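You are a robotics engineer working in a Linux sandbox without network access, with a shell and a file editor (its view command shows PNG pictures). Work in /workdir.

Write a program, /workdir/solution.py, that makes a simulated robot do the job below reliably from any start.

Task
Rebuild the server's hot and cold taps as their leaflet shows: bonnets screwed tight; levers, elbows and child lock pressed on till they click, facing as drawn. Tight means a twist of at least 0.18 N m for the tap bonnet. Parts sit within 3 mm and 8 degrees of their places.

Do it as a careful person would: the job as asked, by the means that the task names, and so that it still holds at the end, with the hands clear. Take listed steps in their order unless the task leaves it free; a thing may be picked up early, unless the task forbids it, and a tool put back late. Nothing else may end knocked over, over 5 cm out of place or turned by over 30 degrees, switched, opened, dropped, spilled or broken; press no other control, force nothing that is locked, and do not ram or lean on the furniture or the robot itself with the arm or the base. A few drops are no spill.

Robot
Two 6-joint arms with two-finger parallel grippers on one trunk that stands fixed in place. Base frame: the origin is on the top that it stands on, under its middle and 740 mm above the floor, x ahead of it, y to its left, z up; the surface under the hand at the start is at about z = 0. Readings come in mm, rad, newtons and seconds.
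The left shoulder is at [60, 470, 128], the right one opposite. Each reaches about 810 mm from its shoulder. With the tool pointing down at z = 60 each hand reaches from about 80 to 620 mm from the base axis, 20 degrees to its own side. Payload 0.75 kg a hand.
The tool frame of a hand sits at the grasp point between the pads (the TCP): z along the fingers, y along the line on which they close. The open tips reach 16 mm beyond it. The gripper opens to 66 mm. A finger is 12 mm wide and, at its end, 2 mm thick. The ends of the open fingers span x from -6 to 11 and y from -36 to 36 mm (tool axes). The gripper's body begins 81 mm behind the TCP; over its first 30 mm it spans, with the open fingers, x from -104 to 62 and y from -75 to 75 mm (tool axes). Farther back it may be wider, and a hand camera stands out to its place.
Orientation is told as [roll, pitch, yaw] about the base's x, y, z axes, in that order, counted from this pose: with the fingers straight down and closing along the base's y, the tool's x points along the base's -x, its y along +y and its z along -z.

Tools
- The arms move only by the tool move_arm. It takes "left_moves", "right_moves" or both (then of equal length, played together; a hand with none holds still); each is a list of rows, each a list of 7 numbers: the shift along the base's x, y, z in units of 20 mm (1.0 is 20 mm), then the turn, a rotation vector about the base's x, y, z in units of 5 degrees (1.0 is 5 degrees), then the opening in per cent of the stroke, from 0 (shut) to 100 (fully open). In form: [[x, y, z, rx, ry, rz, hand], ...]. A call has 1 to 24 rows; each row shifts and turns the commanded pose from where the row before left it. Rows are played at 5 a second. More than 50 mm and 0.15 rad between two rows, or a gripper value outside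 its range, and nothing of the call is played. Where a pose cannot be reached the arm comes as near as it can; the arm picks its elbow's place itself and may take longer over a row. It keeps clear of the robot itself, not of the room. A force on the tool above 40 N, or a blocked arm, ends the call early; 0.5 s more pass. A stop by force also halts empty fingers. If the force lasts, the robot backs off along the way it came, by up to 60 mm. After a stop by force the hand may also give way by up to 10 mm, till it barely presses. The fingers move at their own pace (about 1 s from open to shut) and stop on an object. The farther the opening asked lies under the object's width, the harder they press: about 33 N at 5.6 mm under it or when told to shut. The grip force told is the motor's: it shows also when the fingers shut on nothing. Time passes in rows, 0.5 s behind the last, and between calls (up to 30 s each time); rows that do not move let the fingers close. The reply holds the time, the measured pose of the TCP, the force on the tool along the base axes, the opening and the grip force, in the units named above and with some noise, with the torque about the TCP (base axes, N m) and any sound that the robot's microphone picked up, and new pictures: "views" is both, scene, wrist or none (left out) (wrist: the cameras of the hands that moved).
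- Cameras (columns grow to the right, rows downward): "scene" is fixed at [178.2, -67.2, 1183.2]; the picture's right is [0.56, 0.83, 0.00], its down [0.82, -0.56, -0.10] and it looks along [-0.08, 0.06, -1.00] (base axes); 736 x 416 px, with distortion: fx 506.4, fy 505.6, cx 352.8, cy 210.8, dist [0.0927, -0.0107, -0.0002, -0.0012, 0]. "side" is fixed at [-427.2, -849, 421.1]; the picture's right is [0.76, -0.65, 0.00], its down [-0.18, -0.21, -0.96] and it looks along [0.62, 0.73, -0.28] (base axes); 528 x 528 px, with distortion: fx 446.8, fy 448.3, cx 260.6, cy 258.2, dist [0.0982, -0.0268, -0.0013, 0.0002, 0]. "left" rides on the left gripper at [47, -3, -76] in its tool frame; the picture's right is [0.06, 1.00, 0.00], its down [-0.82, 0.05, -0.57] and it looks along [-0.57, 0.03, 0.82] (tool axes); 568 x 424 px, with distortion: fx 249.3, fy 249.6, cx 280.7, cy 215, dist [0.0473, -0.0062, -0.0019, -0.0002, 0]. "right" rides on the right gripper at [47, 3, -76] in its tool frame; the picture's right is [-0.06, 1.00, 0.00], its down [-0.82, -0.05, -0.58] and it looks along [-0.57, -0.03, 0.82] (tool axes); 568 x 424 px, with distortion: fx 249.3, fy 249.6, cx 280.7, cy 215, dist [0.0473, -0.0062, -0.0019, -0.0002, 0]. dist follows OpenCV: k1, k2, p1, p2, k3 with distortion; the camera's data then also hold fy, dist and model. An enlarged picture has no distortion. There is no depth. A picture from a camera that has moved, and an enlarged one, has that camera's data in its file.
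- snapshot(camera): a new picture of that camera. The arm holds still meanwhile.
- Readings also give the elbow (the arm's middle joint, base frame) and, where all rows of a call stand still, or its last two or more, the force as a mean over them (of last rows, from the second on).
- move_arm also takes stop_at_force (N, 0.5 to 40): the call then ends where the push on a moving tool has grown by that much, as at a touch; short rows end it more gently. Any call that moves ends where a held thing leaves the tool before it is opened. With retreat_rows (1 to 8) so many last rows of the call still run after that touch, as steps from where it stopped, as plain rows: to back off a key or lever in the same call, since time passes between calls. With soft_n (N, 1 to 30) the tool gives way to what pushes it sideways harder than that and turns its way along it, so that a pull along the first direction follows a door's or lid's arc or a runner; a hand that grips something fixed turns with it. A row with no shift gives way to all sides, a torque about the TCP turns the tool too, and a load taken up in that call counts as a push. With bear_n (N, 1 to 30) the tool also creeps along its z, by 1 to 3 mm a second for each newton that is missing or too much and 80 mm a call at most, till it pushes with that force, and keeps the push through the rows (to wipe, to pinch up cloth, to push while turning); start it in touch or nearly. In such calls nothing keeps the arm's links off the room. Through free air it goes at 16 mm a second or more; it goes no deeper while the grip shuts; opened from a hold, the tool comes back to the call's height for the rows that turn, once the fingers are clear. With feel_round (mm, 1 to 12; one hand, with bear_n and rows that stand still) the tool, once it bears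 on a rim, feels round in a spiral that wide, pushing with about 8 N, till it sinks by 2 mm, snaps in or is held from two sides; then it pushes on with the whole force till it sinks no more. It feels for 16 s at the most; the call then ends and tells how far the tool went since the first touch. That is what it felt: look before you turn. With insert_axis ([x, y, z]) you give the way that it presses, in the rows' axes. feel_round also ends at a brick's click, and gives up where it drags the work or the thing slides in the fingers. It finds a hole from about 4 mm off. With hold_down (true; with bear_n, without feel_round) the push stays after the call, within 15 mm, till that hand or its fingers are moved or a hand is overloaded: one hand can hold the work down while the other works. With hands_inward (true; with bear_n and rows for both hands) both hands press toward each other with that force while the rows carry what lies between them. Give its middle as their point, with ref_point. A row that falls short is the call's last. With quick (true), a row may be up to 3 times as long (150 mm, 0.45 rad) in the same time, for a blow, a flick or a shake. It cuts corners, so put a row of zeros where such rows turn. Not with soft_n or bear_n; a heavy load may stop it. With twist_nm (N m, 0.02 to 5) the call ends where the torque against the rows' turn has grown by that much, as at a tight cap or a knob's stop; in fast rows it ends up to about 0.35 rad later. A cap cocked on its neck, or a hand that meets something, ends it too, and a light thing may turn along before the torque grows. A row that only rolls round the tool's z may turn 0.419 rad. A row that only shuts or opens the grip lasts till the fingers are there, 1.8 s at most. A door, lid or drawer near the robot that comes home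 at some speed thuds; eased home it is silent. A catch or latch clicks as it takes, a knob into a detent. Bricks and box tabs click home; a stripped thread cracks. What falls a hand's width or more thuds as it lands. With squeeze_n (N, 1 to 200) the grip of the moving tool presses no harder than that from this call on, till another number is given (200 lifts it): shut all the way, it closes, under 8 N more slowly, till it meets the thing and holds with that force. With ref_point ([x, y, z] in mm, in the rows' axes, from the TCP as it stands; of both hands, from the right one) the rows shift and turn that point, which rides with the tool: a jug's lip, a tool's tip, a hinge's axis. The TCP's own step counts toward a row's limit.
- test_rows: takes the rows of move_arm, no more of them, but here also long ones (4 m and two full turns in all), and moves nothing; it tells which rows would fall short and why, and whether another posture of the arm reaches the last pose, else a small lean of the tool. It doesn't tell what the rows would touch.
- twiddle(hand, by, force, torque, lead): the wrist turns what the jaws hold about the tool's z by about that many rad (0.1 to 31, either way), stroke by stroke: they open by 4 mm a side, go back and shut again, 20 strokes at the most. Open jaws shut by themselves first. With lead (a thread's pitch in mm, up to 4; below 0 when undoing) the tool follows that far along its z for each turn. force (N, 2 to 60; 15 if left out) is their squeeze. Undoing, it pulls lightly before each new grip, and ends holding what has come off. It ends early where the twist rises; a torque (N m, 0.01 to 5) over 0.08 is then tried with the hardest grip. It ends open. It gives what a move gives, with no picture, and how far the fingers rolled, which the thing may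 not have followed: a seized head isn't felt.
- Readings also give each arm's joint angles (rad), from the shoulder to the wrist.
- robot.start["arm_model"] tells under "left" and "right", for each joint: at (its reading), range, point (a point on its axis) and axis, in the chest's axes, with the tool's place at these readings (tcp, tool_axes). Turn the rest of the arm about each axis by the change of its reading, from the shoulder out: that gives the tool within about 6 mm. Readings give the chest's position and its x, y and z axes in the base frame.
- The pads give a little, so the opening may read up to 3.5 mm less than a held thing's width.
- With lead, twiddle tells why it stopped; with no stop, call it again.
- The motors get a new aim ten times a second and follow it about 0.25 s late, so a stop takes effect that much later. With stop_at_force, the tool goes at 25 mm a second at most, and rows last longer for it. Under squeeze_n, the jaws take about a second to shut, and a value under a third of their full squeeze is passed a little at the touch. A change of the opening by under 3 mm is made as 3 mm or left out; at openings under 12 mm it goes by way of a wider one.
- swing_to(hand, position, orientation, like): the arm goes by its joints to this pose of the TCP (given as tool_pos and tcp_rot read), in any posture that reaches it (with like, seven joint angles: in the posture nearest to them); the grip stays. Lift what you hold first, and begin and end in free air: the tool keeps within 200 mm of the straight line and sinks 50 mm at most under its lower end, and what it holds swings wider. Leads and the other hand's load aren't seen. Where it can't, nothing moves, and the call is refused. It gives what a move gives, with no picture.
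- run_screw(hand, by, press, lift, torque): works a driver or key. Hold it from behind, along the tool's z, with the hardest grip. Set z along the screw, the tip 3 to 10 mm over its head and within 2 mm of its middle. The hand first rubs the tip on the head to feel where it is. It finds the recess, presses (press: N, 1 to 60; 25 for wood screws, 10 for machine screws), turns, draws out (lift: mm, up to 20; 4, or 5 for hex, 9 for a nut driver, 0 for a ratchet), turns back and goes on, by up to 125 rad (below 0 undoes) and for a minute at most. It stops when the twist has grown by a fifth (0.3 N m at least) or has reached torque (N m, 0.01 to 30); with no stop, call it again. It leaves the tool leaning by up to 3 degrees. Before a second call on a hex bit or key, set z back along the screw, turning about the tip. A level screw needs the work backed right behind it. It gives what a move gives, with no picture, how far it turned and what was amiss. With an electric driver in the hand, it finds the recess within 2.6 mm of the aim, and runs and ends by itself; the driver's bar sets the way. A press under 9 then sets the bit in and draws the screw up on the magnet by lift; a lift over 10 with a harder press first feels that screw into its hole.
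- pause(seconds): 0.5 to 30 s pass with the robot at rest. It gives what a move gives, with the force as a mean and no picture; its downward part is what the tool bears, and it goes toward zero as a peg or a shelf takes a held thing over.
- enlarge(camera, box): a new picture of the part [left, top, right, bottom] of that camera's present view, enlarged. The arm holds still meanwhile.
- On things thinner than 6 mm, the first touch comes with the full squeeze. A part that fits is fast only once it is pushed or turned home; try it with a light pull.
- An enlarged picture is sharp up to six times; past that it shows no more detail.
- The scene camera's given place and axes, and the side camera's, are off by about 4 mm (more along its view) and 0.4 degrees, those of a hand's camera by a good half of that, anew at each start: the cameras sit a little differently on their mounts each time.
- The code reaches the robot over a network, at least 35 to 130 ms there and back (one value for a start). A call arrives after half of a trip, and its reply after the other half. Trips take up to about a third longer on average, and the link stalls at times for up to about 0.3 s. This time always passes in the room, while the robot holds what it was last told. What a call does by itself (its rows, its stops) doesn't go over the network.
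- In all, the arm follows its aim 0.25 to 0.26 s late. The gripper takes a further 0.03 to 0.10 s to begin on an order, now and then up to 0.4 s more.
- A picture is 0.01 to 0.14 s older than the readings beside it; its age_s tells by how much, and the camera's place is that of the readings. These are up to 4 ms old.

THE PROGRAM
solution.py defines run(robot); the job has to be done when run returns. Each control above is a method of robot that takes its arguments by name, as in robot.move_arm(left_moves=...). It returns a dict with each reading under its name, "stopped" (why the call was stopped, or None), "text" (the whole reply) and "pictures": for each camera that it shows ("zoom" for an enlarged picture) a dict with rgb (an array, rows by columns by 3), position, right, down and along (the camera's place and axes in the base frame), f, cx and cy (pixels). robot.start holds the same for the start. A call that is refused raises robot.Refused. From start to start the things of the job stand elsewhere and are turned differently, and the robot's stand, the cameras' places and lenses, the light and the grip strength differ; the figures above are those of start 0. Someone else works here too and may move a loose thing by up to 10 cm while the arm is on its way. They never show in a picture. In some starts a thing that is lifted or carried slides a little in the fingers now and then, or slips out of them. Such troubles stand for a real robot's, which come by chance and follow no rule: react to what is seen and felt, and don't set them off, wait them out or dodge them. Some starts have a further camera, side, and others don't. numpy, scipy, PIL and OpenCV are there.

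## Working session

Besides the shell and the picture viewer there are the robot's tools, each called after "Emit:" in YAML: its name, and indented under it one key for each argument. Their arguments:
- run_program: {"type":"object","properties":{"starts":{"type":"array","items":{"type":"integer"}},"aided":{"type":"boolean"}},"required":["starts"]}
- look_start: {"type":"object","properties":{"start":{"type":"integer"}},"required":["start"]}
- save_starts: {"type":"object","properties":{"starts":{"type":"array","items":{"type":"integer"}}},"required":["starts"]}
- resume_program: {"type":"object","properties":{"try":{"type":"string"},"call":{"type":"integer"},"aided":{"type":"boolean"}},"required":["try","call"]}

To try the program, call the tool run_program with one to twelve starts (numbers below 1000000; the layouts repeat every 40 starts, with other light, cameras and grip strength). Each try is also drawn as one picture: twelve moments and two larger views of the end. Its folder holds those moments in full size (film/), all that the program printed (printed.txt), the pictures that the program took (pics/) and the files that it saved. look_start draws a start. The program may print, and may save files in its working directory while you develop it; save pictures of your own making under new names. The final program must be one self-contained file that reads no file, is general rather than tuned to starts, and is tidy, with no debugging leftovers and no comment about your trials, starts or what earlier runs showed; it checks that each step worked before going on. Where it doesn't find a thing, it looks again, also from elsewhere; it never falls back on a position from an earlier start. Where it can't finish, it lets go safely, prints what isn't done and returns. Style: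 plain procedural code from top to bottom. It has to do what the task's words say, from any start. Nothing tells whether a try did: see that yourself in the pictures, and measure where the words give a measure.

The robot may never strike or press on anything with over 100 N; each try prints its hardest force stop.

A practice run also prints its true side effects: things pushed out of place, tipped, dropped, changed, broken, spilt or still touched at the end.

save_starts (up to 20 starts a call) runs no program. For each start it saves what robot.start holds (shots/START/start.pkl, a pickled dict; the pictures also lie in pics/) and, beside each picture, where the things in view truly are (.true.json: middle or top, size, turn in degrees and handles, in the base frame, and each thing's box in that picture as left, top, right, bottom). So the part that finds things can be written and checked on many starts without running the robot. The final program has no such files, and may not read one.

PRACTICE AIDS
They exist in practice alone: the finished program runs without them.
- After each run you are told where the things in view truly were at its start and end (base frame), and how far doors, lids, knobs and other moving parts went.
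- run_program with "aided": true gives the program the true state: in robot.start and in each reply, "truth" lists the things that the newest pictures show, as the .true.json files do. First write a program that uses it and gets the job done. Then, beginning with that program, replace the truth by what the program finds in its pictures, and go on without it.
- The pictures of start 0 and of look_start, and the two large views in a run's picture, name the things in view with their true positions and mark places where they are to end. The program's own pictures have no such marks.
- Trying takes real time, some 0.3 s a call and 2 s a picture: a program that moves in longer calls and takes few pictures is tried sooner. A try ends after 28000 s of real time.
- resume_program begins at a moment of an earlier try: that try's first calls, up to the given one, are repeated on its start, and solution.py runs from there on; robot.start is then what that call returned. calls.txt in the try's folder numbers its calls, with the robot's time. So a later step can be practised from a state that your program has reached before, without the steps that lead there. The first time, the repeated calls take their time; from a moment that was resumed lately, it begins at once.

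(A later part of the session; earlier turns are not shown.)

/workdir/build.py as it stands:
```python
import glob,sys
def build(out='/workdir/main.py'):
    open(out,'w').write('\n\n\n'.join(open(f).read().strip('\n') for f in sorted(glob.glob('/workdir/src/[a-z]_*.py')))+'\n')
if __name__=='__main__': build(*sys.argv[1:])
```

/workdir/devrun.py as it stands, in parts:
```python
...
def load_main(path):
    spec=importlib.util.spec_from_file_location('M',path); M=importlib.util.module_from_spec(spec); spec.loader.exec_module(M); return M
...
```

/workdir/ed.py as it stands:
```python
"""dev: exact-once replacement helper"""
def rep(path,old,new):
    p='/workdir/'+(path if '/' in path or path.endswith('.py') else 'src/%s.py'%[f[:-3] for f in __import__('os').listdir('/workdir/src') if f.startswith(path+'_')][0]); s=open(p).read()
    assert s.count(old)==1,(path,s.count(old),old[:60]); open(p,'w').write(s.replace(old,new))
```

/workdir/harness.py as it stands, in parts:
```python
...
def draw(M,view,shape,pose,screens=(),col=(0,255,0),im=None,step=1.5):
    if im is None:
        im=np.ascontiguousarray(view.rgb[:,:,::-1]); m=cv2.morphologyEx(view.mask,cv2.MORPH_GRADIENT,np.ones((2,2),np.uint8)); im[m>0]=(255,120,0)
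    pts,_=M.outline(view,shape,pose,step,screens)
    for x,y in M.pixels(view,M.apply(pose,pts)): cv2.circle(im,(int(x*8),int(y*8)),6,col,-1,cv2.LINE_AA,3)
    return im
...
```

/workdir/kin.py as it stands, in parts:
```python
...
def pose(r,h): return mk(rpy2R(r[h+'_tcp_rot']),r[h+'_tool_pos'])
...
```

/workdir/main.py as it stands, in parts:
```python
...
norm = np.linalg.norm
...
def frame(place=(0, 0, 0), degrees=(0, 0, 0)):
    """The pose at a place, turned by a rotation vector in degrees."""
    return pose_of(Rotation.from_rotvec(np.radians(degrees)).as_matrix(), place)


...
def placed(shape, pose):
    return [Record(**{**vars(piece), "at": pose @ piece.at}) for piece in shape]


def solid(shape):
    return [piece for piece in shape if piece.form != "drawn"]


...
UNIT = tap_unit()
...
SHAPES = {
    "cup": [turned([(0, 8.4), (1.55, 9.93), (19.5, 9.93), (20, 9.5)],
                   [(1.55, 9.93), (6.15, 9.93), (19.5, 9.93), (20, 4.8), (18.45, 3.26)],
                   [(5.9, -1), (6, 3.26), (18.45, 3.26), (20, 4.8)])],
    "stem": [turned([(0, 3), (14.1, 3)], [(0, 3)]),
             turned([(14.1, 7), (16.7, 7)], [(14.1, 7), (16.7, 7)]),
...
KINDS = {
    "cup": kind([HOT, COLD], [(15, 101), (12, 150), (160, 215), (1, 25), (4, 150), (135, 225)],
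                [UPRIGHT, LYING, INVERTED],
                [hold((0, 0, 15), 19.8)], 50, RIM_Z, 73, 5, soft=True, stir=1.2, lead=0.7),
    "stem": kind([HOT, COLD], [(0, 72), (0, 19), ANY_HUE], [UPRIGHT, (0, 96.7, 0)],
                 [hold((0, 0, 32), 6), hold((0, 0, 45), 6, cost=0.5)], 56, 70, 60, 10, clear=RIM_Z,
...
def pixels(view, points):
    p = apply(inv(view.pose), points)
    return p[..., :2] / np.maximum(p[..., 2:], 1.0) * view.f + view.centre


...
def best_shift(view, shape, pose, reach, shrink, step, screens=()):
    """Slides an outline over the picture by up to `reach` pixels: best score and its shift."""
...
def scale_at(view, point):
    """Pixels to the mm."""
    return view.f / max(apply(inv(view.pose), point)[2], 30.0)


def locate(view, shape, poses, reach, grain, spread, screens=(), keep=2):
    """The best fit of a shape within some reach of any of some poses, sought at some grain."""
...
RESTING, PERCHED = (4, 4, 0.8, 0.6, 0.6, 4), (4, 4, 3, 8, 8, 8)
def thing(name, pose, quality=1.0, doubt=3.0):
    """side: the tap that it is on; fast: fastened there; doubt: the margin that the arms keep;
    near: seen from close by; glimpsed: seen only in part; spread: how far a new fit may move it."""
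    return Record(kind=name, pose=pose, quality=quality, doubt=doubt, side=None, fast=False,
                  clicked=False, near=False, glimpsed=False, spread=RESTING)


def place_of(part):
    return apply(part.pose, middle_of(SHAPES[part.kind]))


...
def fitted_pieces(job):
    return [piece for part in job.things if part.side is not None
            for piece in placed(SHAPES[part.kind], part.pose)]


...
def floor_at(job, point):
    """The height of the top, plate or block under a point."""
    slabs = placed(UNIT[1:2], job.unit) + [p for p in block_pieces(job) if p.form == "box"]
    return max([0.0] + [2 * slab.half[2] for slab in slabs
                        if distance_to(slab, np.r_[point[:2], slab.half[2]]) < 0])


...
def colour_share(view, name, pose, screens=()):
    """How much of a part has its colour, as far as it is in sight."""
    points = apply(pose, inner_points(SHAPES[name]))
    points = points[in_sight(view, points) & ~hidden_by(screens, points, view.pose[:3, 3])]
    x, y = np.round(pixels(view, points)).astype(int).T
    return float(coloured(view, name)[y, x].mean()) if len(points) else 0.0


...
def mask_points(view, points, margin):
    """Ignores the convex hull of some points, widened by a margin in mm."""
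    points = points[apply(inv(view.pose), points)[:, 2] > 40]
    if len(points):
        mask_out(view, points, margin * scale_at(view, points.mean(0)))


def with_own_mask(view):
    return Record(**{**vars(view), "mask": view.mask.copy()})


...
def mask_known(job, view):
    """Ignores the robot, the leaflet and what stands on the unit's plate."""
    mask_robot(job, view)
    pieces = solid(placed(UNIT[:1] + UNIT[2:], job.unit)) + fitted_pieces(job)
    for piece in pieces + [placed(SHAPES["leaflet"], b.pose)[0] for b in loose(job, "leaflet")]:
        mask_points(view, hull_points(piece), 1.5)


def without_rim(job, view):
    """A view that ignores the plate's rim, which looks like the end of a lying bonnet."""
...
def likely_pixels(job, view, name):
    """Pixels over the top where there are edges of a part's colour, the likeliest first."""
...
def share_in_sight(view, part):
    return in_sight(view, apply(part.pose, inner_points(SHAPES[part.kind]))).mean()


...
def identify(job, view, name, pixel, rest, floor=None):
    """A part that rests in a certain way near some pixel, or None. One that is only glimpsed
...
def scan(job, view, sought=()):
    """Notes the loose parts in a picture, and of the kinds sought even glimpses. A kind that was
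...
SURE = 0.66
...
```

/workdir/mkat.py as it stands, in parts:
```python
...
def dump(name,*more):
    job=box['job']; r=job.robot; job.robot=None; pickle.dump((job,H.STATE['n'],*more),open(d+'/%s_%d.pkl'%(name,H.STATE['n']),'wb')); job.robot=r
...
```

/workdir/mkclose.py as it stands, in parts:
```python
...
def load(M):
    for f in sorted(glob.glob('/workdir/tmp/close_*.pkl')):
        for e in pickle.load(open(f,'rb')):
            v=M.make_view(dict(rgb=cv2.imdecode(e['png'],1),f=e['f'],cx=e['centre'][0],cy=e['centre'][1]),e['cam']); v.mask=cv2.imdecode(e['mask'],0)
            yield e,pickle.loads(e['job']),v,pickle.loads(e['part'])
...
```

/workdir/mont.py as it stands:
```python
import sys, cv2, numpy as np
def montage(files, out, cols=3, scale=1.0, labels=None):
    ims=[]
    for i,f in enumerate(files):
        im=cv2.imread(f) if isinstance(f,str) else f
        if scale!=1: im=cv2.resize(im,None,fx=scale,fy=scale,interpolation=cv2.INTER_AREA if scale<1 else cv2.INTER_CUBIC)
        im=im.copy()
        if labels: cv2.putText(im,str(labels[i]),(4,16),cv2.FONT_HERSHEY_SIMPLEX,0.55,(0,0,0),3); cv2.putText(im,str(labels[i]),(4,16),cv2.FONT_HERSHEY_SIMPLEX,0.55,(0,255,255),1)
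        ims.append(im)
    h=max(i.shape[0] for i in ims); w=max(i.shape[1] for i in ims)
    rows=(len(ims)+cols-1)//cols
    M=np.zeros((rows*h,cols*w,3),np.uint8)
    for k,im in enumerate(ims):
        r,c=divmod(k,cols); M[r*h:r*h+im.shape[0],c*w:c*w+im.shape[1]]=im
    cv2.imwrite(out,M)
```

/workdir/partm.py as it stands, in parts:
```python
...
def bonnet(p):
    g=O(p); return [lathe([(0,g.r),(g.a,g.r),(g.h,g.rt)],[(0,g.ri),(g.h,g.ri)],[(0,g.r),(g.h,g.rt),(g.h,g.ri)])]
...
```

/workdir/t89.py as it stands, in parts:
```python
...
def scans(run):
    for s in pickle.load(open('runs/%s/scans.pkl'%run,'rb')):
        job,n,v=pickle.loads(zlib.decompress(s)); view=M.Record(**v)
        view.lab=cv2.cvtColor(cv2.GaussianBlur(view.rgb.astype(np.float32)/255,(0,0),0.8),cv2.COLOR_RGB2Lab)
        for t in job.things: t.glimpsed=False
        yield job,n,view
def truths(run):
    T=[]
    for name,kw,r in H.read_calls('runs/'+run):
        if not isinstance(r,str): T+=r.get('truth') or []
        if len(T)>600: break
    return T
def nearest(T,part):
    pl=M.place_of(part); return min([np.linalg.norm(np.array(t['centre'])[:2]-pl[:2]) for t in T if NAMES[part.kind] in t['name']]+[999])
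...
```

```bash
cd /workdir && cat > tmp/e.py <<'E'
from ed import rep
rep('c','''def nearest_edges(''','''def shade_gain(lightness):
    """How much more a step in colour counts in deep shade."""
    return np.clip(32 / (lightness + 1), 1, 3)


def nearest_edges(''')
rep('c','''    score = (here >= before) * (here >= after) * np.minimum(here, 12)
''','''    strength = here * shade_gain(profile[:, 2:-2, 0])
    score = (here >= before) * (here >= after) * np.minimum(strength, 12)
''')
rep('c','''    return offsets[best[1]] + pitch * fine, (score[best] > 0) * b ** 2 / (b ** 2 + 1.5 ** 2)
''','''    weight = (score[best] > 0) * strength[best] ** 2 / (strength[best] ** 2 + 1.5 ** 2)
    return offsets[best[1]] + pitch * fine, weight
''')
rep('c','''        layers = []
''','''        layers, faint = [], (3 / shade_gain(image[..., 0])) ** 2
''')
rep('c','energy / (energy + 9)','energy / (energy + faint)')
rep('g','''    found = locate(view, shape, poses, reach, grain, (4, 4, 0.7, 1, 1, 2 if coiled else 7), screens)
''','''    spread = (4, 4, 0.7, 1, 1, 2 if coiled else 7)
    found = locate(view, shape, poses, reach, grain, spread, screens)
    if not KINDS[name].round and found.quality < SURE and colour_share(view, name, found.pose) > 0.4:
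        other = locate(view, shape, poses, reach, 0.6 * grain, spread, screens, keep=8)
        found = other if other.quality > found.quality else found
''')
rep('i','SURE = 0.66\n\n\n','\n')
rep('g','RESTING, PERCHED = (4, 4, 0.8, 0.6, 0.6, 4), (4, 4, 3, 8, 8, 8)\n','RESTING, PERCHED = (4, 4, 0.8, 0.6, 0.6, 4), (4, 4, 3, 8, 8, 8)\nSURE = 0.66\n')
rep('g','''seen = without_rim(job, view) if name == "bonnet" else view''','''seen = without_rim(job, view) if name in ("stem", "bonnet") else view''')
rep('g','''which looks like the end of a lying bonnet."""''','''which looks like a part of a stem or a bonnet."""''')
rep('b','''[(15, 90), (46, 150), (39, 68)],''','''[(15, 90), (46, 150), (39, 68), (70, 101), (60, 150), (39, 98)],''')
E
./py tmp/e.py && python build.py && cat > t99.py <<'E'
"""dev: independent scans of stored views: true and false finds"""
import sys,pickle,zlib,numpy as np,harness as H,cv2,glob,time,devrun
M=devrun.load_main(sys.argv[1]); sys.modules['M']=M; sys.modules['main']=M
import t89
out={}; t0=time.time()
for run in sys.argv[3:]:
    T=t89.truths(run); res=[]
    for job,n,view in list(t89.scans(run))[:20]:
        job.things=[t for t in job.things if t.kind not in M.KINDS]; job.found_empty=[]
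        M.scan(job,view,list(M.KINDS))
        res+=[(n,p.kind,M.place_of(p).round().astype(int).tolist(),round(float(p.quality),2),p.glimpsed,t89.nearest(T,p)<12) for p in job.things if p.kind in M.KINDS]
    out[run]=res
pickle.dump(out,open(sys.argv[2],'wb')); print('time',time.time()-t0)
E
cat > t100.py <<'E'
import pickle,sys,numpy as np
A,B=[pickle.load(open(f,'rb')) for f in sys.argv[1:3]]
for nm,D in (('old',A),('new',B)):
    r=sum(D.values(),[]); print(nm,'true sure',sum(x[5] and x[3]>.66 for x in r),'true doubt',sum(x[5] and x[3]<=.66 for x in r),'false sure',sum(not x[5] and x[3]>.66 for x in r),'false doubt',sum(not x[5] and x[3]<=.66 for x in r))
def has(L,x): return [y for y in L if y[0]==x[0] and y[1]==x[1] and np.linalg.norm(np.subtract(y[2],x[2]))<10]
for run in A:
    lost=[x[:4] for x in A[run] if x[5] and not has(B[run],x)]; won=[x[:4] for x in B[run] if x[5] and not has(A[run],x)]
    print(run[4:],'LOST',lost,'WON',won,'FALSE',[x[:4] for x in B[run] if not x[5] and x[3]>.66],'was',sum(not x[5] and x[3]>.66 for x in A[run]))
E
R="061_start1079 061_start1075 061_start1067 061_start1072 061_start1074 055_start1044 061_start1070 061_start1071 061_start1073 061_start1065"; (./py t99.py good_060.py tmp/old1.pkl $R > tmp/o1.txt 2>&1 &); ./py t99.py main.py tmp/new1.pkl $R; cat tmp/o1.txt; ./py t100.py tmp/old1.pkl tmp/new1.pkl
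```

```text
time 362.0213038921356Traceback (most recent call last):
  File "/workdir/t100.py", line 2, in <module>
    A,B=[pickle.load(open(f,'rb')) for f in sys.argv[1:3]]
                     ~~~~^^^^^^^^
FileNotFoundError: [Errno 2] No such file or directory: 'tmp/old1.pkl'
```

```bash
cd /workdir && sleep 5; cat tmp/o1.txt; ps aux | grep t99 | head -3; free -m
```

```text
agent    17660  0.0  0.0   4320  2636 ?        S    22:49   0:00 grep t99
               total        used        free      shared  buff/cache   available
Mem:            3984         384        2874          13         993        3600
Swap:              0           0           0
```

```bash
cd /workdir && sed -i 's/in list(t89.scans(run))\[:20\]:/in __import__("itertools").islice(t89.scans(run),20):/' t99.py && R="061_start1079 061_start1075 061_start1067 061_start1072 061_start1074 055_start1044 061_start1070 061_start1071 061_start1073 061_start1065"; ./py t99.py good_060.py tmp/old1.pkl $R; ./py t100.py tmp/old1.pkl tmp/new1.pkl
```

```text
time 288.4808897972107
old true sure 234 true doubt 8 false sure 2 false doubt 29
new true sure 240 true doubt 7 false sure 3 false doubt 33
start1079 LOST [] WON [(65, 'stem', [383, 37, 26], 0.55)] FALSE [] was 0
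start1075 LOST [] WON [(42, 'elbow', [184, -90, 10], 0.86), (42, 'elbow', [198, 29, 10], 0.83)] FALSE [(57, 'stem', [329, -96, 30], 0.7)] was 0
start1067 LOST [] WON [] FALSE [] was 0
start1072 LOST [(43, 'stem', [296, 27, 30], 0.55)] WON [(47, 'cup', [446, 230, 10], 0.87)] FALSE [(42, 'elbow', [129, 211, 10], 0.84)] was 1
start1074 LOST [] WON [] FALSE [] was 0
start1044 LOST [(56, 'stem', [305, -1, 30], 0.53)] WON [] FALSE [] was 0
start1070 LOST [] WON [(39, 'elbow', [385, 66, 10], 0.86), (43, 'elbow', [385, 66, 10], 0.85)] FALSE [] was 0
start1071 LOST [] WON [] FALSE [(42, 'stem', [350, -168, 34], 0.7)] was 1
start1073 LOST [] WON [(45, 'elbow', [188, -160, 10], 0.88)] FALSE [] was 0
start1065 LOST [] WON [] FALSE [] was 0
```

```bash
cd /workdir && cat > tmp/e.py <<'E'
from ed import rep
rep('g','''def without_rim(job, view):
    """A view that ignores the plate's rim, which looks like a part of a stem or a bonnet."""
''','''def without_rim(job, view, name):
    """A view that ignores the plate's rim, which looks like the end of a lying bonnet, or at
    least its corners, which look like a stem's collar."""
''')
rep('g','''    for side in np.linspace(corners, np.roll(corners, 1, 0), 8, axis=1):
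        mask_points(view, np.vstack([side, side * [1, 1, 0]]), 2)
    return view
''','''    for side in np.linspace(corners, np.roll(corners, 1, 0), 8, axis=1):
        if name == "bonnet":
            mask_points(view, np.vstack([side, side * [1, 1, 0]]), 2)
        elif name == "stem":
            mask_points(view, np.vstack([side[0], side[0] * [1, 1, 0]]), 11)
    return view
''')
rep('g','''seen = without_rim(job, view) if name in ("stem", "bonnet") else view''','''seen = without_rim(job, view, name)''')
rep('i','''view, screens = without_rim(job, view), solid(placed(UNIT, job.unit)) + fitted_pieces(job)''','''view = without_rim(job, view, part.kind)
    screens = solid(placed(UNIT, job.unit)) + fitted_pieces(job)''')
E
./py tmp/e.py && python build.py && cat > t101.py <<'E'
"""dev: a true stem by the unit in stored scans"""
import sys,pickle,numpy as np,harness as H,cv2,main as M,t89
sys.modules['M']=M
def show(tag,it,P0):
    P0=np.array(P0,float); print(tag)
    for job,n,view in it:
        u=M.pixels(view,P0+[0,0,20])
        if not ((u>0).all() and (u<view.size).all()): continue
        view.responses={}; job.things=[t for t in job.things if t.kind not in M.KINDS]; job.found_empty=[]
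        raw=M.without_rim(job,view,'stem'); scr=M.solid(M.placed(M.UNIT,job.unit))
        f=M.locate(raw,M.SHAPES['stem'],[M.frame(P0)],5,0.6,M.RESTING,scr)
        M.mask_known(job,view); v=M.without_rim(job,view,'stem'); pk=M.likely_pixels(job,v,'stem'); s=M.scale_at(v,P0)
        r=M.identify(job,v,'stem',M.pixels(v,P0+[0,0,26]),M.UPRIGHT)
        got=[x for x in (M.identify(job,v,'stem',p,M.UPRIGHT) for p in pk) if x]
        print(' ',n,'scale %.1f share %.2f'%(s,M.share_in_sight(v,M.thing('stem',M.frame(P0)))),'peak',round(min([np.linalg.norm(p-u) for p in pk]+[999])/s),'screened q%.2f n%d'%(f.quality,f.count),'at true',r and '%.2f'%r.quality,'found',[(int(np.linalg.norm((M.place_of(x)-P0)[:2])),round(float(x.quality),2)) for x in got])
show('1079',(pickle.loads(s) for s in pickle.load(open('tmp/s1079.pkl','rb'))),(383,37,4))
show('1044',t89.scans('055_start1044'),(305,-1,4))
show('1072',t89.scans('061_start1072'),(296,27,4))
show('1067',t89.scans('061_start1067'),(308,-50,4))
E
./py t101.py
```

```text
1079
  41 scale 1.5 share 0.11 peak 85 screened q0.92 n102 at true None found []
  62 scale 2.5 share 0.04 peak 20 screened q0.78 n50 at true None found []
  65 scale 2.3 share 1.00 peak 11 screened q0.63 n251 at true None found []
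  68 scale 2.2 share 0.00 peak 98 screened q0.00 n0 at true None found []
  74 scale 2.2 share 1.00 peak 12 screened q0.61 n273 at true None found []
  212 scale 1.5 share 0.11 peak 86 screened q0.91 n102 at true None found []
  234 scale 2.4 share 0.05 peak 20 screened q0.76 n57 at true None found []
  237 scale 2.3 share 1.00 peak 11 screened q0.59 n251 at true None found []
  240 scale 2.2 share 0.00 peak 73 screened q0.00 n0 at true None found []
  246 scale 2.2 share 1.00 peak 10 screened q0.65 n273 at true None found [(5, 0.51)]
  276 scale 1.5 share 0.11 peak 86 screened q0.91 n102 at true None found []
  328 scale 1.5 share 0.11 peak 69 screened q0.91 n102 at true None found []
  363 scale 2.8 share 1.00 peak 6 screened q0.73 n240 at true None found []
  408 scale 2.3 share 1.00 peak 11 screened q0.59 n252 at true None found []
1044
  42 scale 1.6 share 0.92 peak 107 screened q0.72 n213 at true 0.55 found []
  46 scale 1.6 share 0.92 peak 2 screened q0.64 n213 at true 0.55 found [(229, 0.53), (200, 0.54), (3, 0.55)]
  56 scale 2.6 share 0.29 peak 24 screened q0.78 n87 at true 0.54 found []
  68 scale 2.4 share 0.00 peak 47 screened q0.86 n31 at true None found []
  77 scale 2.2 share 0.00 peak 40 screened q0.92 n41 at true None found []
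  83 scale 2.7 share 0.04 peak 7 screened q0.73 n92 at true None found []
1072
  40 scale 1.7 share 0.36 peak 13 screened q0.92 n200 at true 0.55 found [(0, 0.55)]
  43 scale 1.7 share 0.37 peak 13 screened q0.91 n202 at true 0.55 found [(0, 0.55)]
  50 scale 3.0 share 1.00 peak 6 screened q0.85 n239 at true 0.85 found [(1, 0.85)]
1067
  45 scale 1.3 share 1.00 peak 7 screened q0.92 n245 at true 0.92 found [(4, 0.92), (338, 0.65), (175, 0.51)]
```

```bash
cd /workdir && cat > t102.py <<'E'
import sys,pickle,numpy as np,harness as H,cv2,main as M
from mont import montage
sys.modules['M']=M; ims=[]; ks=[]; P0=np.array([383,37,4.])
for s in pickle.load(open('tmp/s1079.pkl','rb')):
    job,n,view=pickle.loads(s)
    if n not in (65,74,246,363): continue
    view.responses={}; M.mask_known(job,view); v=M.without_rim(job,view,'stem'); sh=M.SHAPES['stem']; sc=M.scale_at(v,P0)
    for reach in (15,8,4):
        f=M.locate(v,sh,[M.frame(P0)],reach,0.8,(4,4,.7,1,1,7)); print(n,reach,'score %.3f'%M.best_shift(v,sh,M.frame(P0),reach*sc,2,1.2)[0],'q%.2f'%f.quality,(f.pose[:3,3]-P0).round(1),'col %.2f'%M.colour_share(v,'stem',f.pose),'floor',M.floor_at(job,P0+[0,0,20]))
        if reach!=8:
            v2=M.with_own_mask(v); v2.rgb=(np.clip(v.rgb/110.,0,1)**.8*255).astype(np.uint8)
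            im=H.draw(M,v2,sh,f.pose,(),step=2); u=M.pixels(v,P0+[0,0,25]); s=int(40*sc); im=cv2.copyMakeBorder(im,s,s,s,s,0); x,y=u.astype(int)
            ims.append(cv2.resize(im[y:y+2*s,x:x+2*s],(300,300))); ks.append('%d r%d'%(n,reach))
montage(ims,'tmp/a.png',4,1,ks)
E
./py t102.py
```

```text
65 15 score 0.161 q0.43 [ 6.8 -4.9 -0. ] col 0.51 floor 4.0
65 8 score 0.161 q0.43 [ 6.8 -4.9 -0. ] col 0.51 floor 4.0
65 4 score 0.158 q0.67 [-0.1  1.2  0.1] col 1.00 floor 4.0
74 15 score 0.171 q0.46 [-3.8 11.7  0. ] col 1.00 floor 4.0
74 8 score 0.167 q0.45 [-5.1 -8.  -0. ] col 1.00 floor 4.0
74 4 score 0.161 q0.44 [-4.  -2.2 -0. ] col 1.00 floor 4.0
246 15 score 0.178 q0.46 [-3.8  0.2 -0. ] col 1.00 floor 4.0
246 8 score 0.178 q0.46 [-3.8  0.2 -0. ] col 1.00 floor 4.0
246 4 score 0.178 q0.46 [-3.8  0.2 -0. ] col 1.00 floor 4.0
363 15 score 0.221 q0.54 [-9.1 -8.6  0. ] col 1.00 floor 4.0
363 8 score 0.201 q0.41 [-3.5  3.   0. ] col 1.00 floor 4.0
363 4 score 0.201 q0.43 [-2.6  3.   0. ] col 1.00 floor 4.0
```

View /workdir/tmp/a.png

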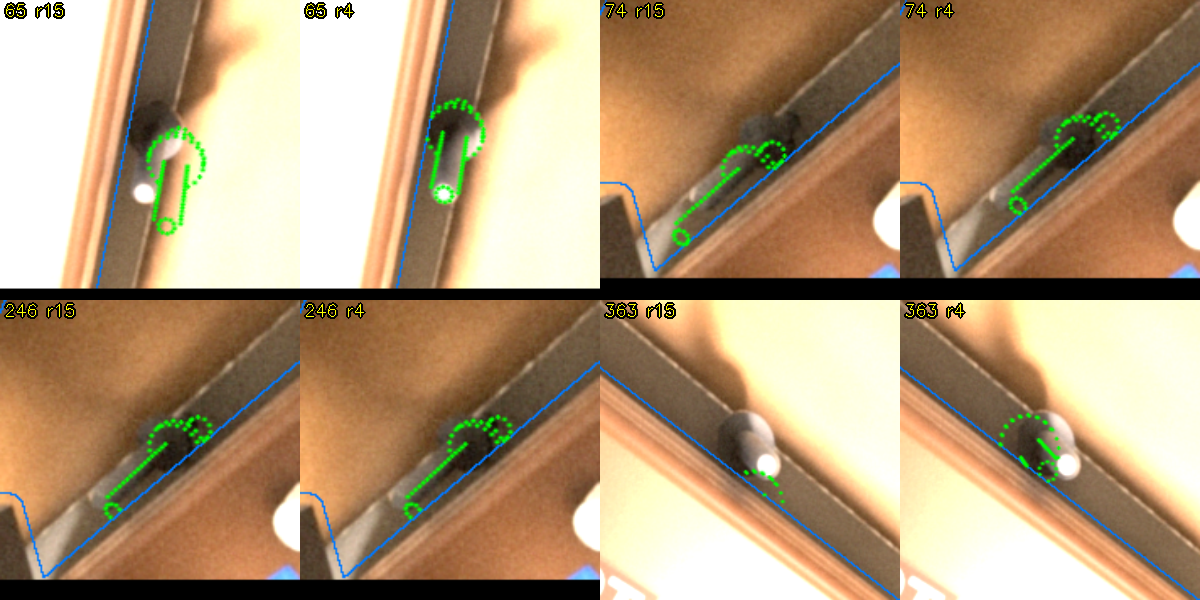

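```bash
cd /workdir && wc -l src/*.py && cat src/g_finding.py
```

```text
   222 src/a_geometry.py
   171 src/b_models.py
   199 src/c_vision.py
   217 src/d_arms.py
   135 src/e_room.py
    91 src/f_calibration.py
   290 src/g_finding.py
   238 src/h_planning.py
   162 src/i_searching.py
   309 src/j_handling.py
   262 src/k_fastening.py
   139 src/l_job.py
  2435 total


# ----------------------------------------------------------------------------------- finding

RESTING, PERCHED = (4, 4, 0.8, 0.6, 0.6, 4), (4, 4, 3, 8, 8, 8)
SURE = 0.66


def thing(name, pose, quality=1.0, doubt=3.0):
    """side: the tap that it is on; fast: fastened there; doubt: the margin that the arms keep;
    near: seen from close by; glimpsed: seen only in part; spread: how far a new fit may move it."""
    return Record(kind=name, pose=pose, quality=quality, doubt=doubt, side=None, fast=False,
                  clicked=False, near=False, glimpsed=False, spread=RESTING)


def place_of(part):
    return apply(part.pose, middle_of(SHAPES[part.kind]))


def loose(job, name):
    return [part for part in job.things if part.kind == name and part.side is None]


def forget(job, gone):
    job.things = [part for part in job.things if not any(part is other for other in gone)]


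def fitted_pieces(job):
    return [piece for part in job.things if part.side is not None
            for piece in placed(SHAPES[part.kind], part.pose)]


def block_pieces(job):
    return [piece for block in loose(job, "block") for piece in placed(SHAPES["block"], block.pose)]


def floor_at(job, point):
    """The height of the top, plate or block under a point."""
    slabs = placed(UNIT[1:2], job.unit) + [p for p in block_pieces(job) if p.form == "box"]
    return max([0.0] + [2 * slab.half[2] for slab in slabs
                        if distance_to(slab, np.r_[point[:2], slab.half[2]]) < 0])


def resting(name, rest):
    """A part's pose at rest on the origin, with its middle straight above that."""
    turn = pose_of(Rotation.from_euler("XYZ", rest, degrees=True).as_matrix(), 0)
    middle = apply(turn, middle_of(SHAPES[name]))
    return frame((-middle[0], -middle[1], -heights_of(SHAPES[name], turn)[0])) @ turn


def coloured(view, name):
    """Which pixels have a part's colour; grey takes on some of a picture's strong tint."""
    light, a, b = np.moveaxis(view.lab, 2, 0)
    tint = max(np.median(np.hypot(a, b)[::8, ::8]) / 38, 1) if KINDS[name].grey else 1
    values = np.dstack([light, np.hypot(a, b) / tint, np.degrees(np.arctan2(b, a)) % 360])
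    return np.any([((values >= limits[:, 0]) & (values <= limits[:, 1])).all(2)
                   for limits in KINDS[name].colour], 0)


def colour_share(view, name, pose, screens=()):
    """How much of a part has its colour, as far as it is in sight."""
    points = apply(pose, inner_points(SHAPES[name]))
    points = points[in_sight(view, points) & ~hidden_by(screens, points, view.pose[:3, 3])]
    x, y = np.round(pixels(view, points)).astype(int).T
    return float(coloured(view, name)[y, x].mean()) if len(points) else 0.0


def has_colour(view, part, screens):
    """Bright metal mirrors its surroundings, so less of it shows its own colour."""
    mirrors = part.kind == "spring" or (part.kind == "bonnet" and part.quality > 0.74)
    return colour_share(view, part.kind, part.pose, screens) >= (0.25 if mirrors else 0.45)


def mask_points(view, points, margin):
    """Ignores the convex hull of some points, widened by a margin in mm."""
    points = points[apply(inv(view.pose), points)[:, 2] > 40]
    if len(points):
        mask_out(view, points, margin * scale_at(view, points.mean(0)))


def with_own_mask(view):
    return Record(**{**vars(view), "mask": view.mask.copy()})


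def colour_outside(view, name, pose):
    """The share of the pixels of a part's colour that lie outside its outline."""
    covered = with_own_mask(view)
    for piece in placed(SHAPES[name], pose):
        mask_points(covered, hull_points(piece), 1)
    right = coloured(view, name)
    return np.sum(right & (covered.mask == 0)) / (np.sum(right & (view.mask == 0)) + 1)


def mask_robot(job, view):
    """Ignores the robot's body and arms."""
    for piece in robot_body(job):
        mask_points(view, hull_points(piece), 10)
    for arm in job.arms:
        pose, elbow, wrist = arm_links(arm, arm.q)
        joints = [arm.shoulder, elbow, wrist, apply(pose, (0, 0, -100)), pose[:3, 3]]
        links = list(zip(joints, joints[1:], (70, 50, 55, 60)))
        for a, b, radius in links[:1 if norm(view.pose[:3, 3] - pose[:3, 3]) < 100 else 4]:
            mask_points(view, np.linspace(a, b, 8), radius)


def mask_known(job, view):
    """Ignores the robot, the leaflet and what stands on the unit's plate."""
    mask_robot(job, view)
    pieces = solid(placed(UNIT[:1] + UNIT[2:], job.unit)) + fitted_pieces(job)
    for piece in pieces + [placed(SHAPES["leaflet"], b.pose)[0] for b in loose(job, "leaflet")]:
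        mask_points(view, hull_points(piece), 1.5)


def without_rim(job, view, name):
    """A view that ignores the plate's rim, which looks like the end of a lying bonnet, or at
    least its corners, which look like a stem's collar."""
    view, plate = with_own_mask(view), placed(UNIT, job.unit)[1]
    corners = apply(plate.at, plate.half * [(1, 1, 1), (1, -1, 1), (-1, -1, 1), (-1, 1, 1)])
    for side in np.linspace(corners, np.roll(corners, 1, 0), 8, axis=1):
        if name == "bonnet":
            mask_points(view, np.vstack([side, side * [1, 1, 0]]), 2)
        elif name == "stem":
            mask_points(view, np.vstack([side[0], side[0] * [1, 1, 0]]), 11)
    return view


def within_reach(job, points):
    away = np.min([norm((points - arm.shoulder)[..., :2], axis=-1) for arm in job.arms], 0)
    return (away < 660) & (points[..., 0] > -140) & (np.abs(points[..., 1]) < 580)


def footprint(name):
    return norm(np.ptp(inner_points(SHAPES[name])[:, :2], axis=0))


def likely_pixels(job, view, name):
    """Pixels over the top where there are edges of a part's colour, the likeliest first."""
    scale = scale_at(view, on_plane(view, np.array(view.size) / 2, 0))
    shrink = max(1, round(scale / 1.8))
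    edges = np.maximum(edge_responses(view, shrink), 0).max(0)
    right, masked = (cv2.resize(x, edges.shape[::-1], interpolation=cv2.INTER_NEAREST)
                     for x in (coloured(view, name).astype(np.uint8), view.mask))
    size, near = footprint(name) * scale / shrink, np.ones((5, 5), np.uint8)
    signs = edges * cv2.dilate(right, near) * (cv2.dilate(masked, near) == 0)
    signs = cv2.GaussianBlur(signs, (0, 0), 0.3 * size)
    around = cv2.dilate(signs, np.ones((int(0.6 * size) * 2 + 1,) * 2, np.uint8))
    y, x = np.nonzero((signs >= around) & (signs > 0.012))
    peaks = shrink * np.c_[x, y][np.argsort(-signs[y, x])]
    return [peak for peak in peaks if within_reach(job, on_plane(view, peak, 10))][:10]


def coils_near(view, point):
    """The pixel and the heading of a lying spring, told by the stripes of its coils, or None."""
    x, y = np.meshgrid(*[np.arange(-24, 24, 0.5)] * 2)
    u = pixels(view, point + np.stack([x, y, 0 * x], -1)).astype(np.float32)
    light = cv2.remap(view.rgb, u, None, cv2.INTER_LINEAR, None, cv2.BORDER_REPLICATE).mean(2)
    light -= cv2.GaussianBlur(light, (0, 0), 3)
    unrest = np.sqrt(cv2.GaussianBlur(light ** 2, (0, 0), 7)) + 8
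    turns, stripes = np.radians(np.arange(0, 180, 4)), []
    for turn in turns:
        phase = (x * np.cos(turn) + y * np.sin(turn)) * 2 * np.pi / COIL_PITCH
        wave = np.dstack([light * np.cos(phase), light * np.sin(phase)])
        stripes.append(norm(cv2.GaussianBlur(wave, (0, 0), 7), axis=2) * (np.hypot(x, y) < 14))
    k, i, j = np.unravel_index(np.argmax(stripes), np.shape(stripes))
    least = 0.36 if scale_at(view, point) < 2.5 else 0.28
    return (u[i, j], np.degrees(turns[k])) if stripes[k][i, j] > least * unrest[i, j] else None


def on_glitter(view, pose, reach):
    """A lying spring's pose shifted onto its glitter; its outline would fit its shadow too."""
    middle = apply(pose, middle_of(SHAPES["spring"]))
    scale = scale_at(view, middle)
    size = int(1.2 * scale) + 1
    glitter = cv2.morphologyEx(view.lab[..., 0], cv2.MORPH_TOPHAT, np.ones((2 * size - 1,) * 2))
    glitter = cv2.dilate(np.minimum(glitter, 25) * (view.mask == 0), np.ones((size, size)))
    shifts = np.indices(view.mask.shape)[::-1].reshape(2, -1).T - pixels(view, middle)
    beyond = np.maximum(norm(shifts, axis=1) - reach * scale, 0)
    best = np.argmax(cv2.GaussianBlur(glitter, (0, 0), 4 * scale).ravel() - beyond)
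    return slid(view, pose, middle, shifts[best])


def share_in_sight(view, part):
    return in_sight(view, apply(part.pose, inner_points(SHAPES[part.kind]))).mean()


def by_the_unit(job, part):
    """Whether a part is so near taps or manifold that it is seen against them or behind them."""
    way_up = place_of(part) * [1, 1, 0] + np.outer([20, 45, 63], [0, 0, 1])
    return any(distance_to(piece, way_up).min() < footprint(part.kind) / 2 + 20
               for piece in solid(placed(UNIT, job.unit)) if piece.half[2] > 2)


def identify(job, view, name, pixel, rest, floor=None):
    """A part that rests in a certain way near some pixel, or None. One that is only glimpsed
    beside the unit counts as doubtful."""
    shape, at_rest, place = SHAPES[name], resting(name, rest), on_plane(view, pixel, 11)
    turns = (0,) if KINDS[name].round and rest[1] == 0 else range(0, 360, 12)
    reach, coiled = 6 + 0.45 * footprint(name), name == "spring" and rest == LYING
    if coiled:
        coils = coils_near(view, place)
        if coils is None:
            return None
        pixel, turns, reach = coils[0], coils[1:], 1.5
    middle = apply(at_rest, middle_of(shape))[2]
    floor = floor or floor_at(job, on_plane(view, pixel, middle + 4))
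    foot = on_plane(view, pixel, floor + middle)[:2]
    poses = [frame((*foot, floor), (0, 0, turn)) @ at_rest for turn in turns]
    poses = [on_glitter(view, poses[0], 6)] if coiled else poses
    grain = max(0.8, 1.2 / scale_at(view, place)) * (1 + (len(poses) > 1))
    screens = [p for p in block_pieces(job) if name != "ring" and distance_to(p, place) < 50]
    spread = (4, 4, 0.7, 1, 1, 2 if coiled else 7)
    found = locate(view, shape, poses, reach, grain, spread, screens)
    if not KINDS[name].round and found.quality < SURE and colour_share(view, name, found.pose) > 0.4:
        other = locate(view, shape, poses, reach, 0.6 * grain, spread, screens, keep=8)
        found = other if other.quality > found.quality else found
    part = thing(name, found.pose, found.quality + 0.15 * coiled)
    usual = rest in KINDS[name].rests[:KINDS[name].usual] or (name, rest) == ("bonnet", INVERTED)
    share = share_in_sight(view, part)
    if part.quality < 0.5 or not has_colour(view, part, screens):
        return None
    if share < 0.6:
        if not (usual and share > 0.2 and part.quality > 0.6 and by_the_unit(job, part)):
            return None
        part.quality, part.glimpsed = 0.5 + 0.15 * share * part.quality, True
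    part.quality *= 1 if usual else 0.87
    return part


def identify_ring(job, view, pixel):
    """A ring lies on a block's pedestal, or else lower. Notes that block."""
    ring = identify(job, view, "ring", pixel, UPRIGHT, PEDESTAL[2])
    if ring:
        centre = ring.pose[:3, 3]
        poses = [frame(centre, (0, 0, turn)) @ frame(-PEDESTAL) for turn in range(0, 360, 5)]
        found = locate(view, SHAPES["block"], poses, 3, 2.0, (3, 3, 0.5, 0.3, 0.3, 3),
                       placed(SHAPES["ring"], ring.pose))
        if found.quality > 0.36 and found.count > 120:
            note(job, thing("block", found.pose, found.quality * min(found.count / 250, 1), 0.5))
        if any(norm(apply(block.pose, PEDESTAL) - centre) < 12 for block in loose(job, "block")):
            return ring
    ring = max(filter(None, [ring, identify(job, view, "ring", pixel, UPRIGHT)]),
               key=lambda ring: ring.quality, default=None)
    if ring:
        ring.quality *= 0.8
    return ring


def note(job, part):
    """Adds a find, unless something that fits better is known to lie there."""
    def same_place(other):
        gap = norm((place_of(other) - place_of(part))[:2])
        if other.kind == part.kind:
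            return gap < (0.7 * footprint(part.kind) if part.kind in KINDS else 60)
        return gap < 10 and other.kind in KINDS and part.kind in KINDS

    rivals = [other for other in job.things if other.side is None and same_place(other)]
    if all(part.quality > other.quality for other in rivals):
        forget(job, rivals)
        job.things.append(part)


def wanted(job, name):
    """The taps that still lack a part of some kind."""
    served = [part.side for part in job.things if part.kind == name]
    return [side for side in KINDS[name].sides if side not in served]


def scan(job, view, sought=()):
    """Notes the loose parts in a picture, and of the kinds sought even glimpses. A kind that was
    dropped may lie in any way."""
    mask_known(job, view)
    finds = [identify_ring(job, view, pixel) for pixel in likely_pixels(job, view, "ring")]
    for name, spec in KINDS.items():
        if name != "ring" and wanted(job, name):
            rests = spec.rests if name in job.dropped else spec.rests[:spec.usual]
            seen = without_rim(job, view, name)
            finds += [identify(job, seen, name, pixel, rest)
                      for pixel in likely_pixels(job, seen, name) for rest in rests]
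    for part in sorted(filter(None, finds), key=lambda part: -part.quality):
        refuted = any(norm(place_of(part) - place) < 12 for place in job.found_empty)
        if part.glimpsed:
            if part.kind in sought and not refuted and share_in_sight(view, part) > 0.2:
                note(job, part)
        elif share_in_sight(view, part) > 0.5:
            part.quality = 0.5 if refuted else part.quality
            part.near = norm(place_of(part) - view.pose[:3, 3]) < 280
            part.quality += 0.2 * part.near
            note(job, part)
            for piece in placed(SHAPES[part.kind], part.pose):
                mask_points(view, hull_points(piece), 2)
```

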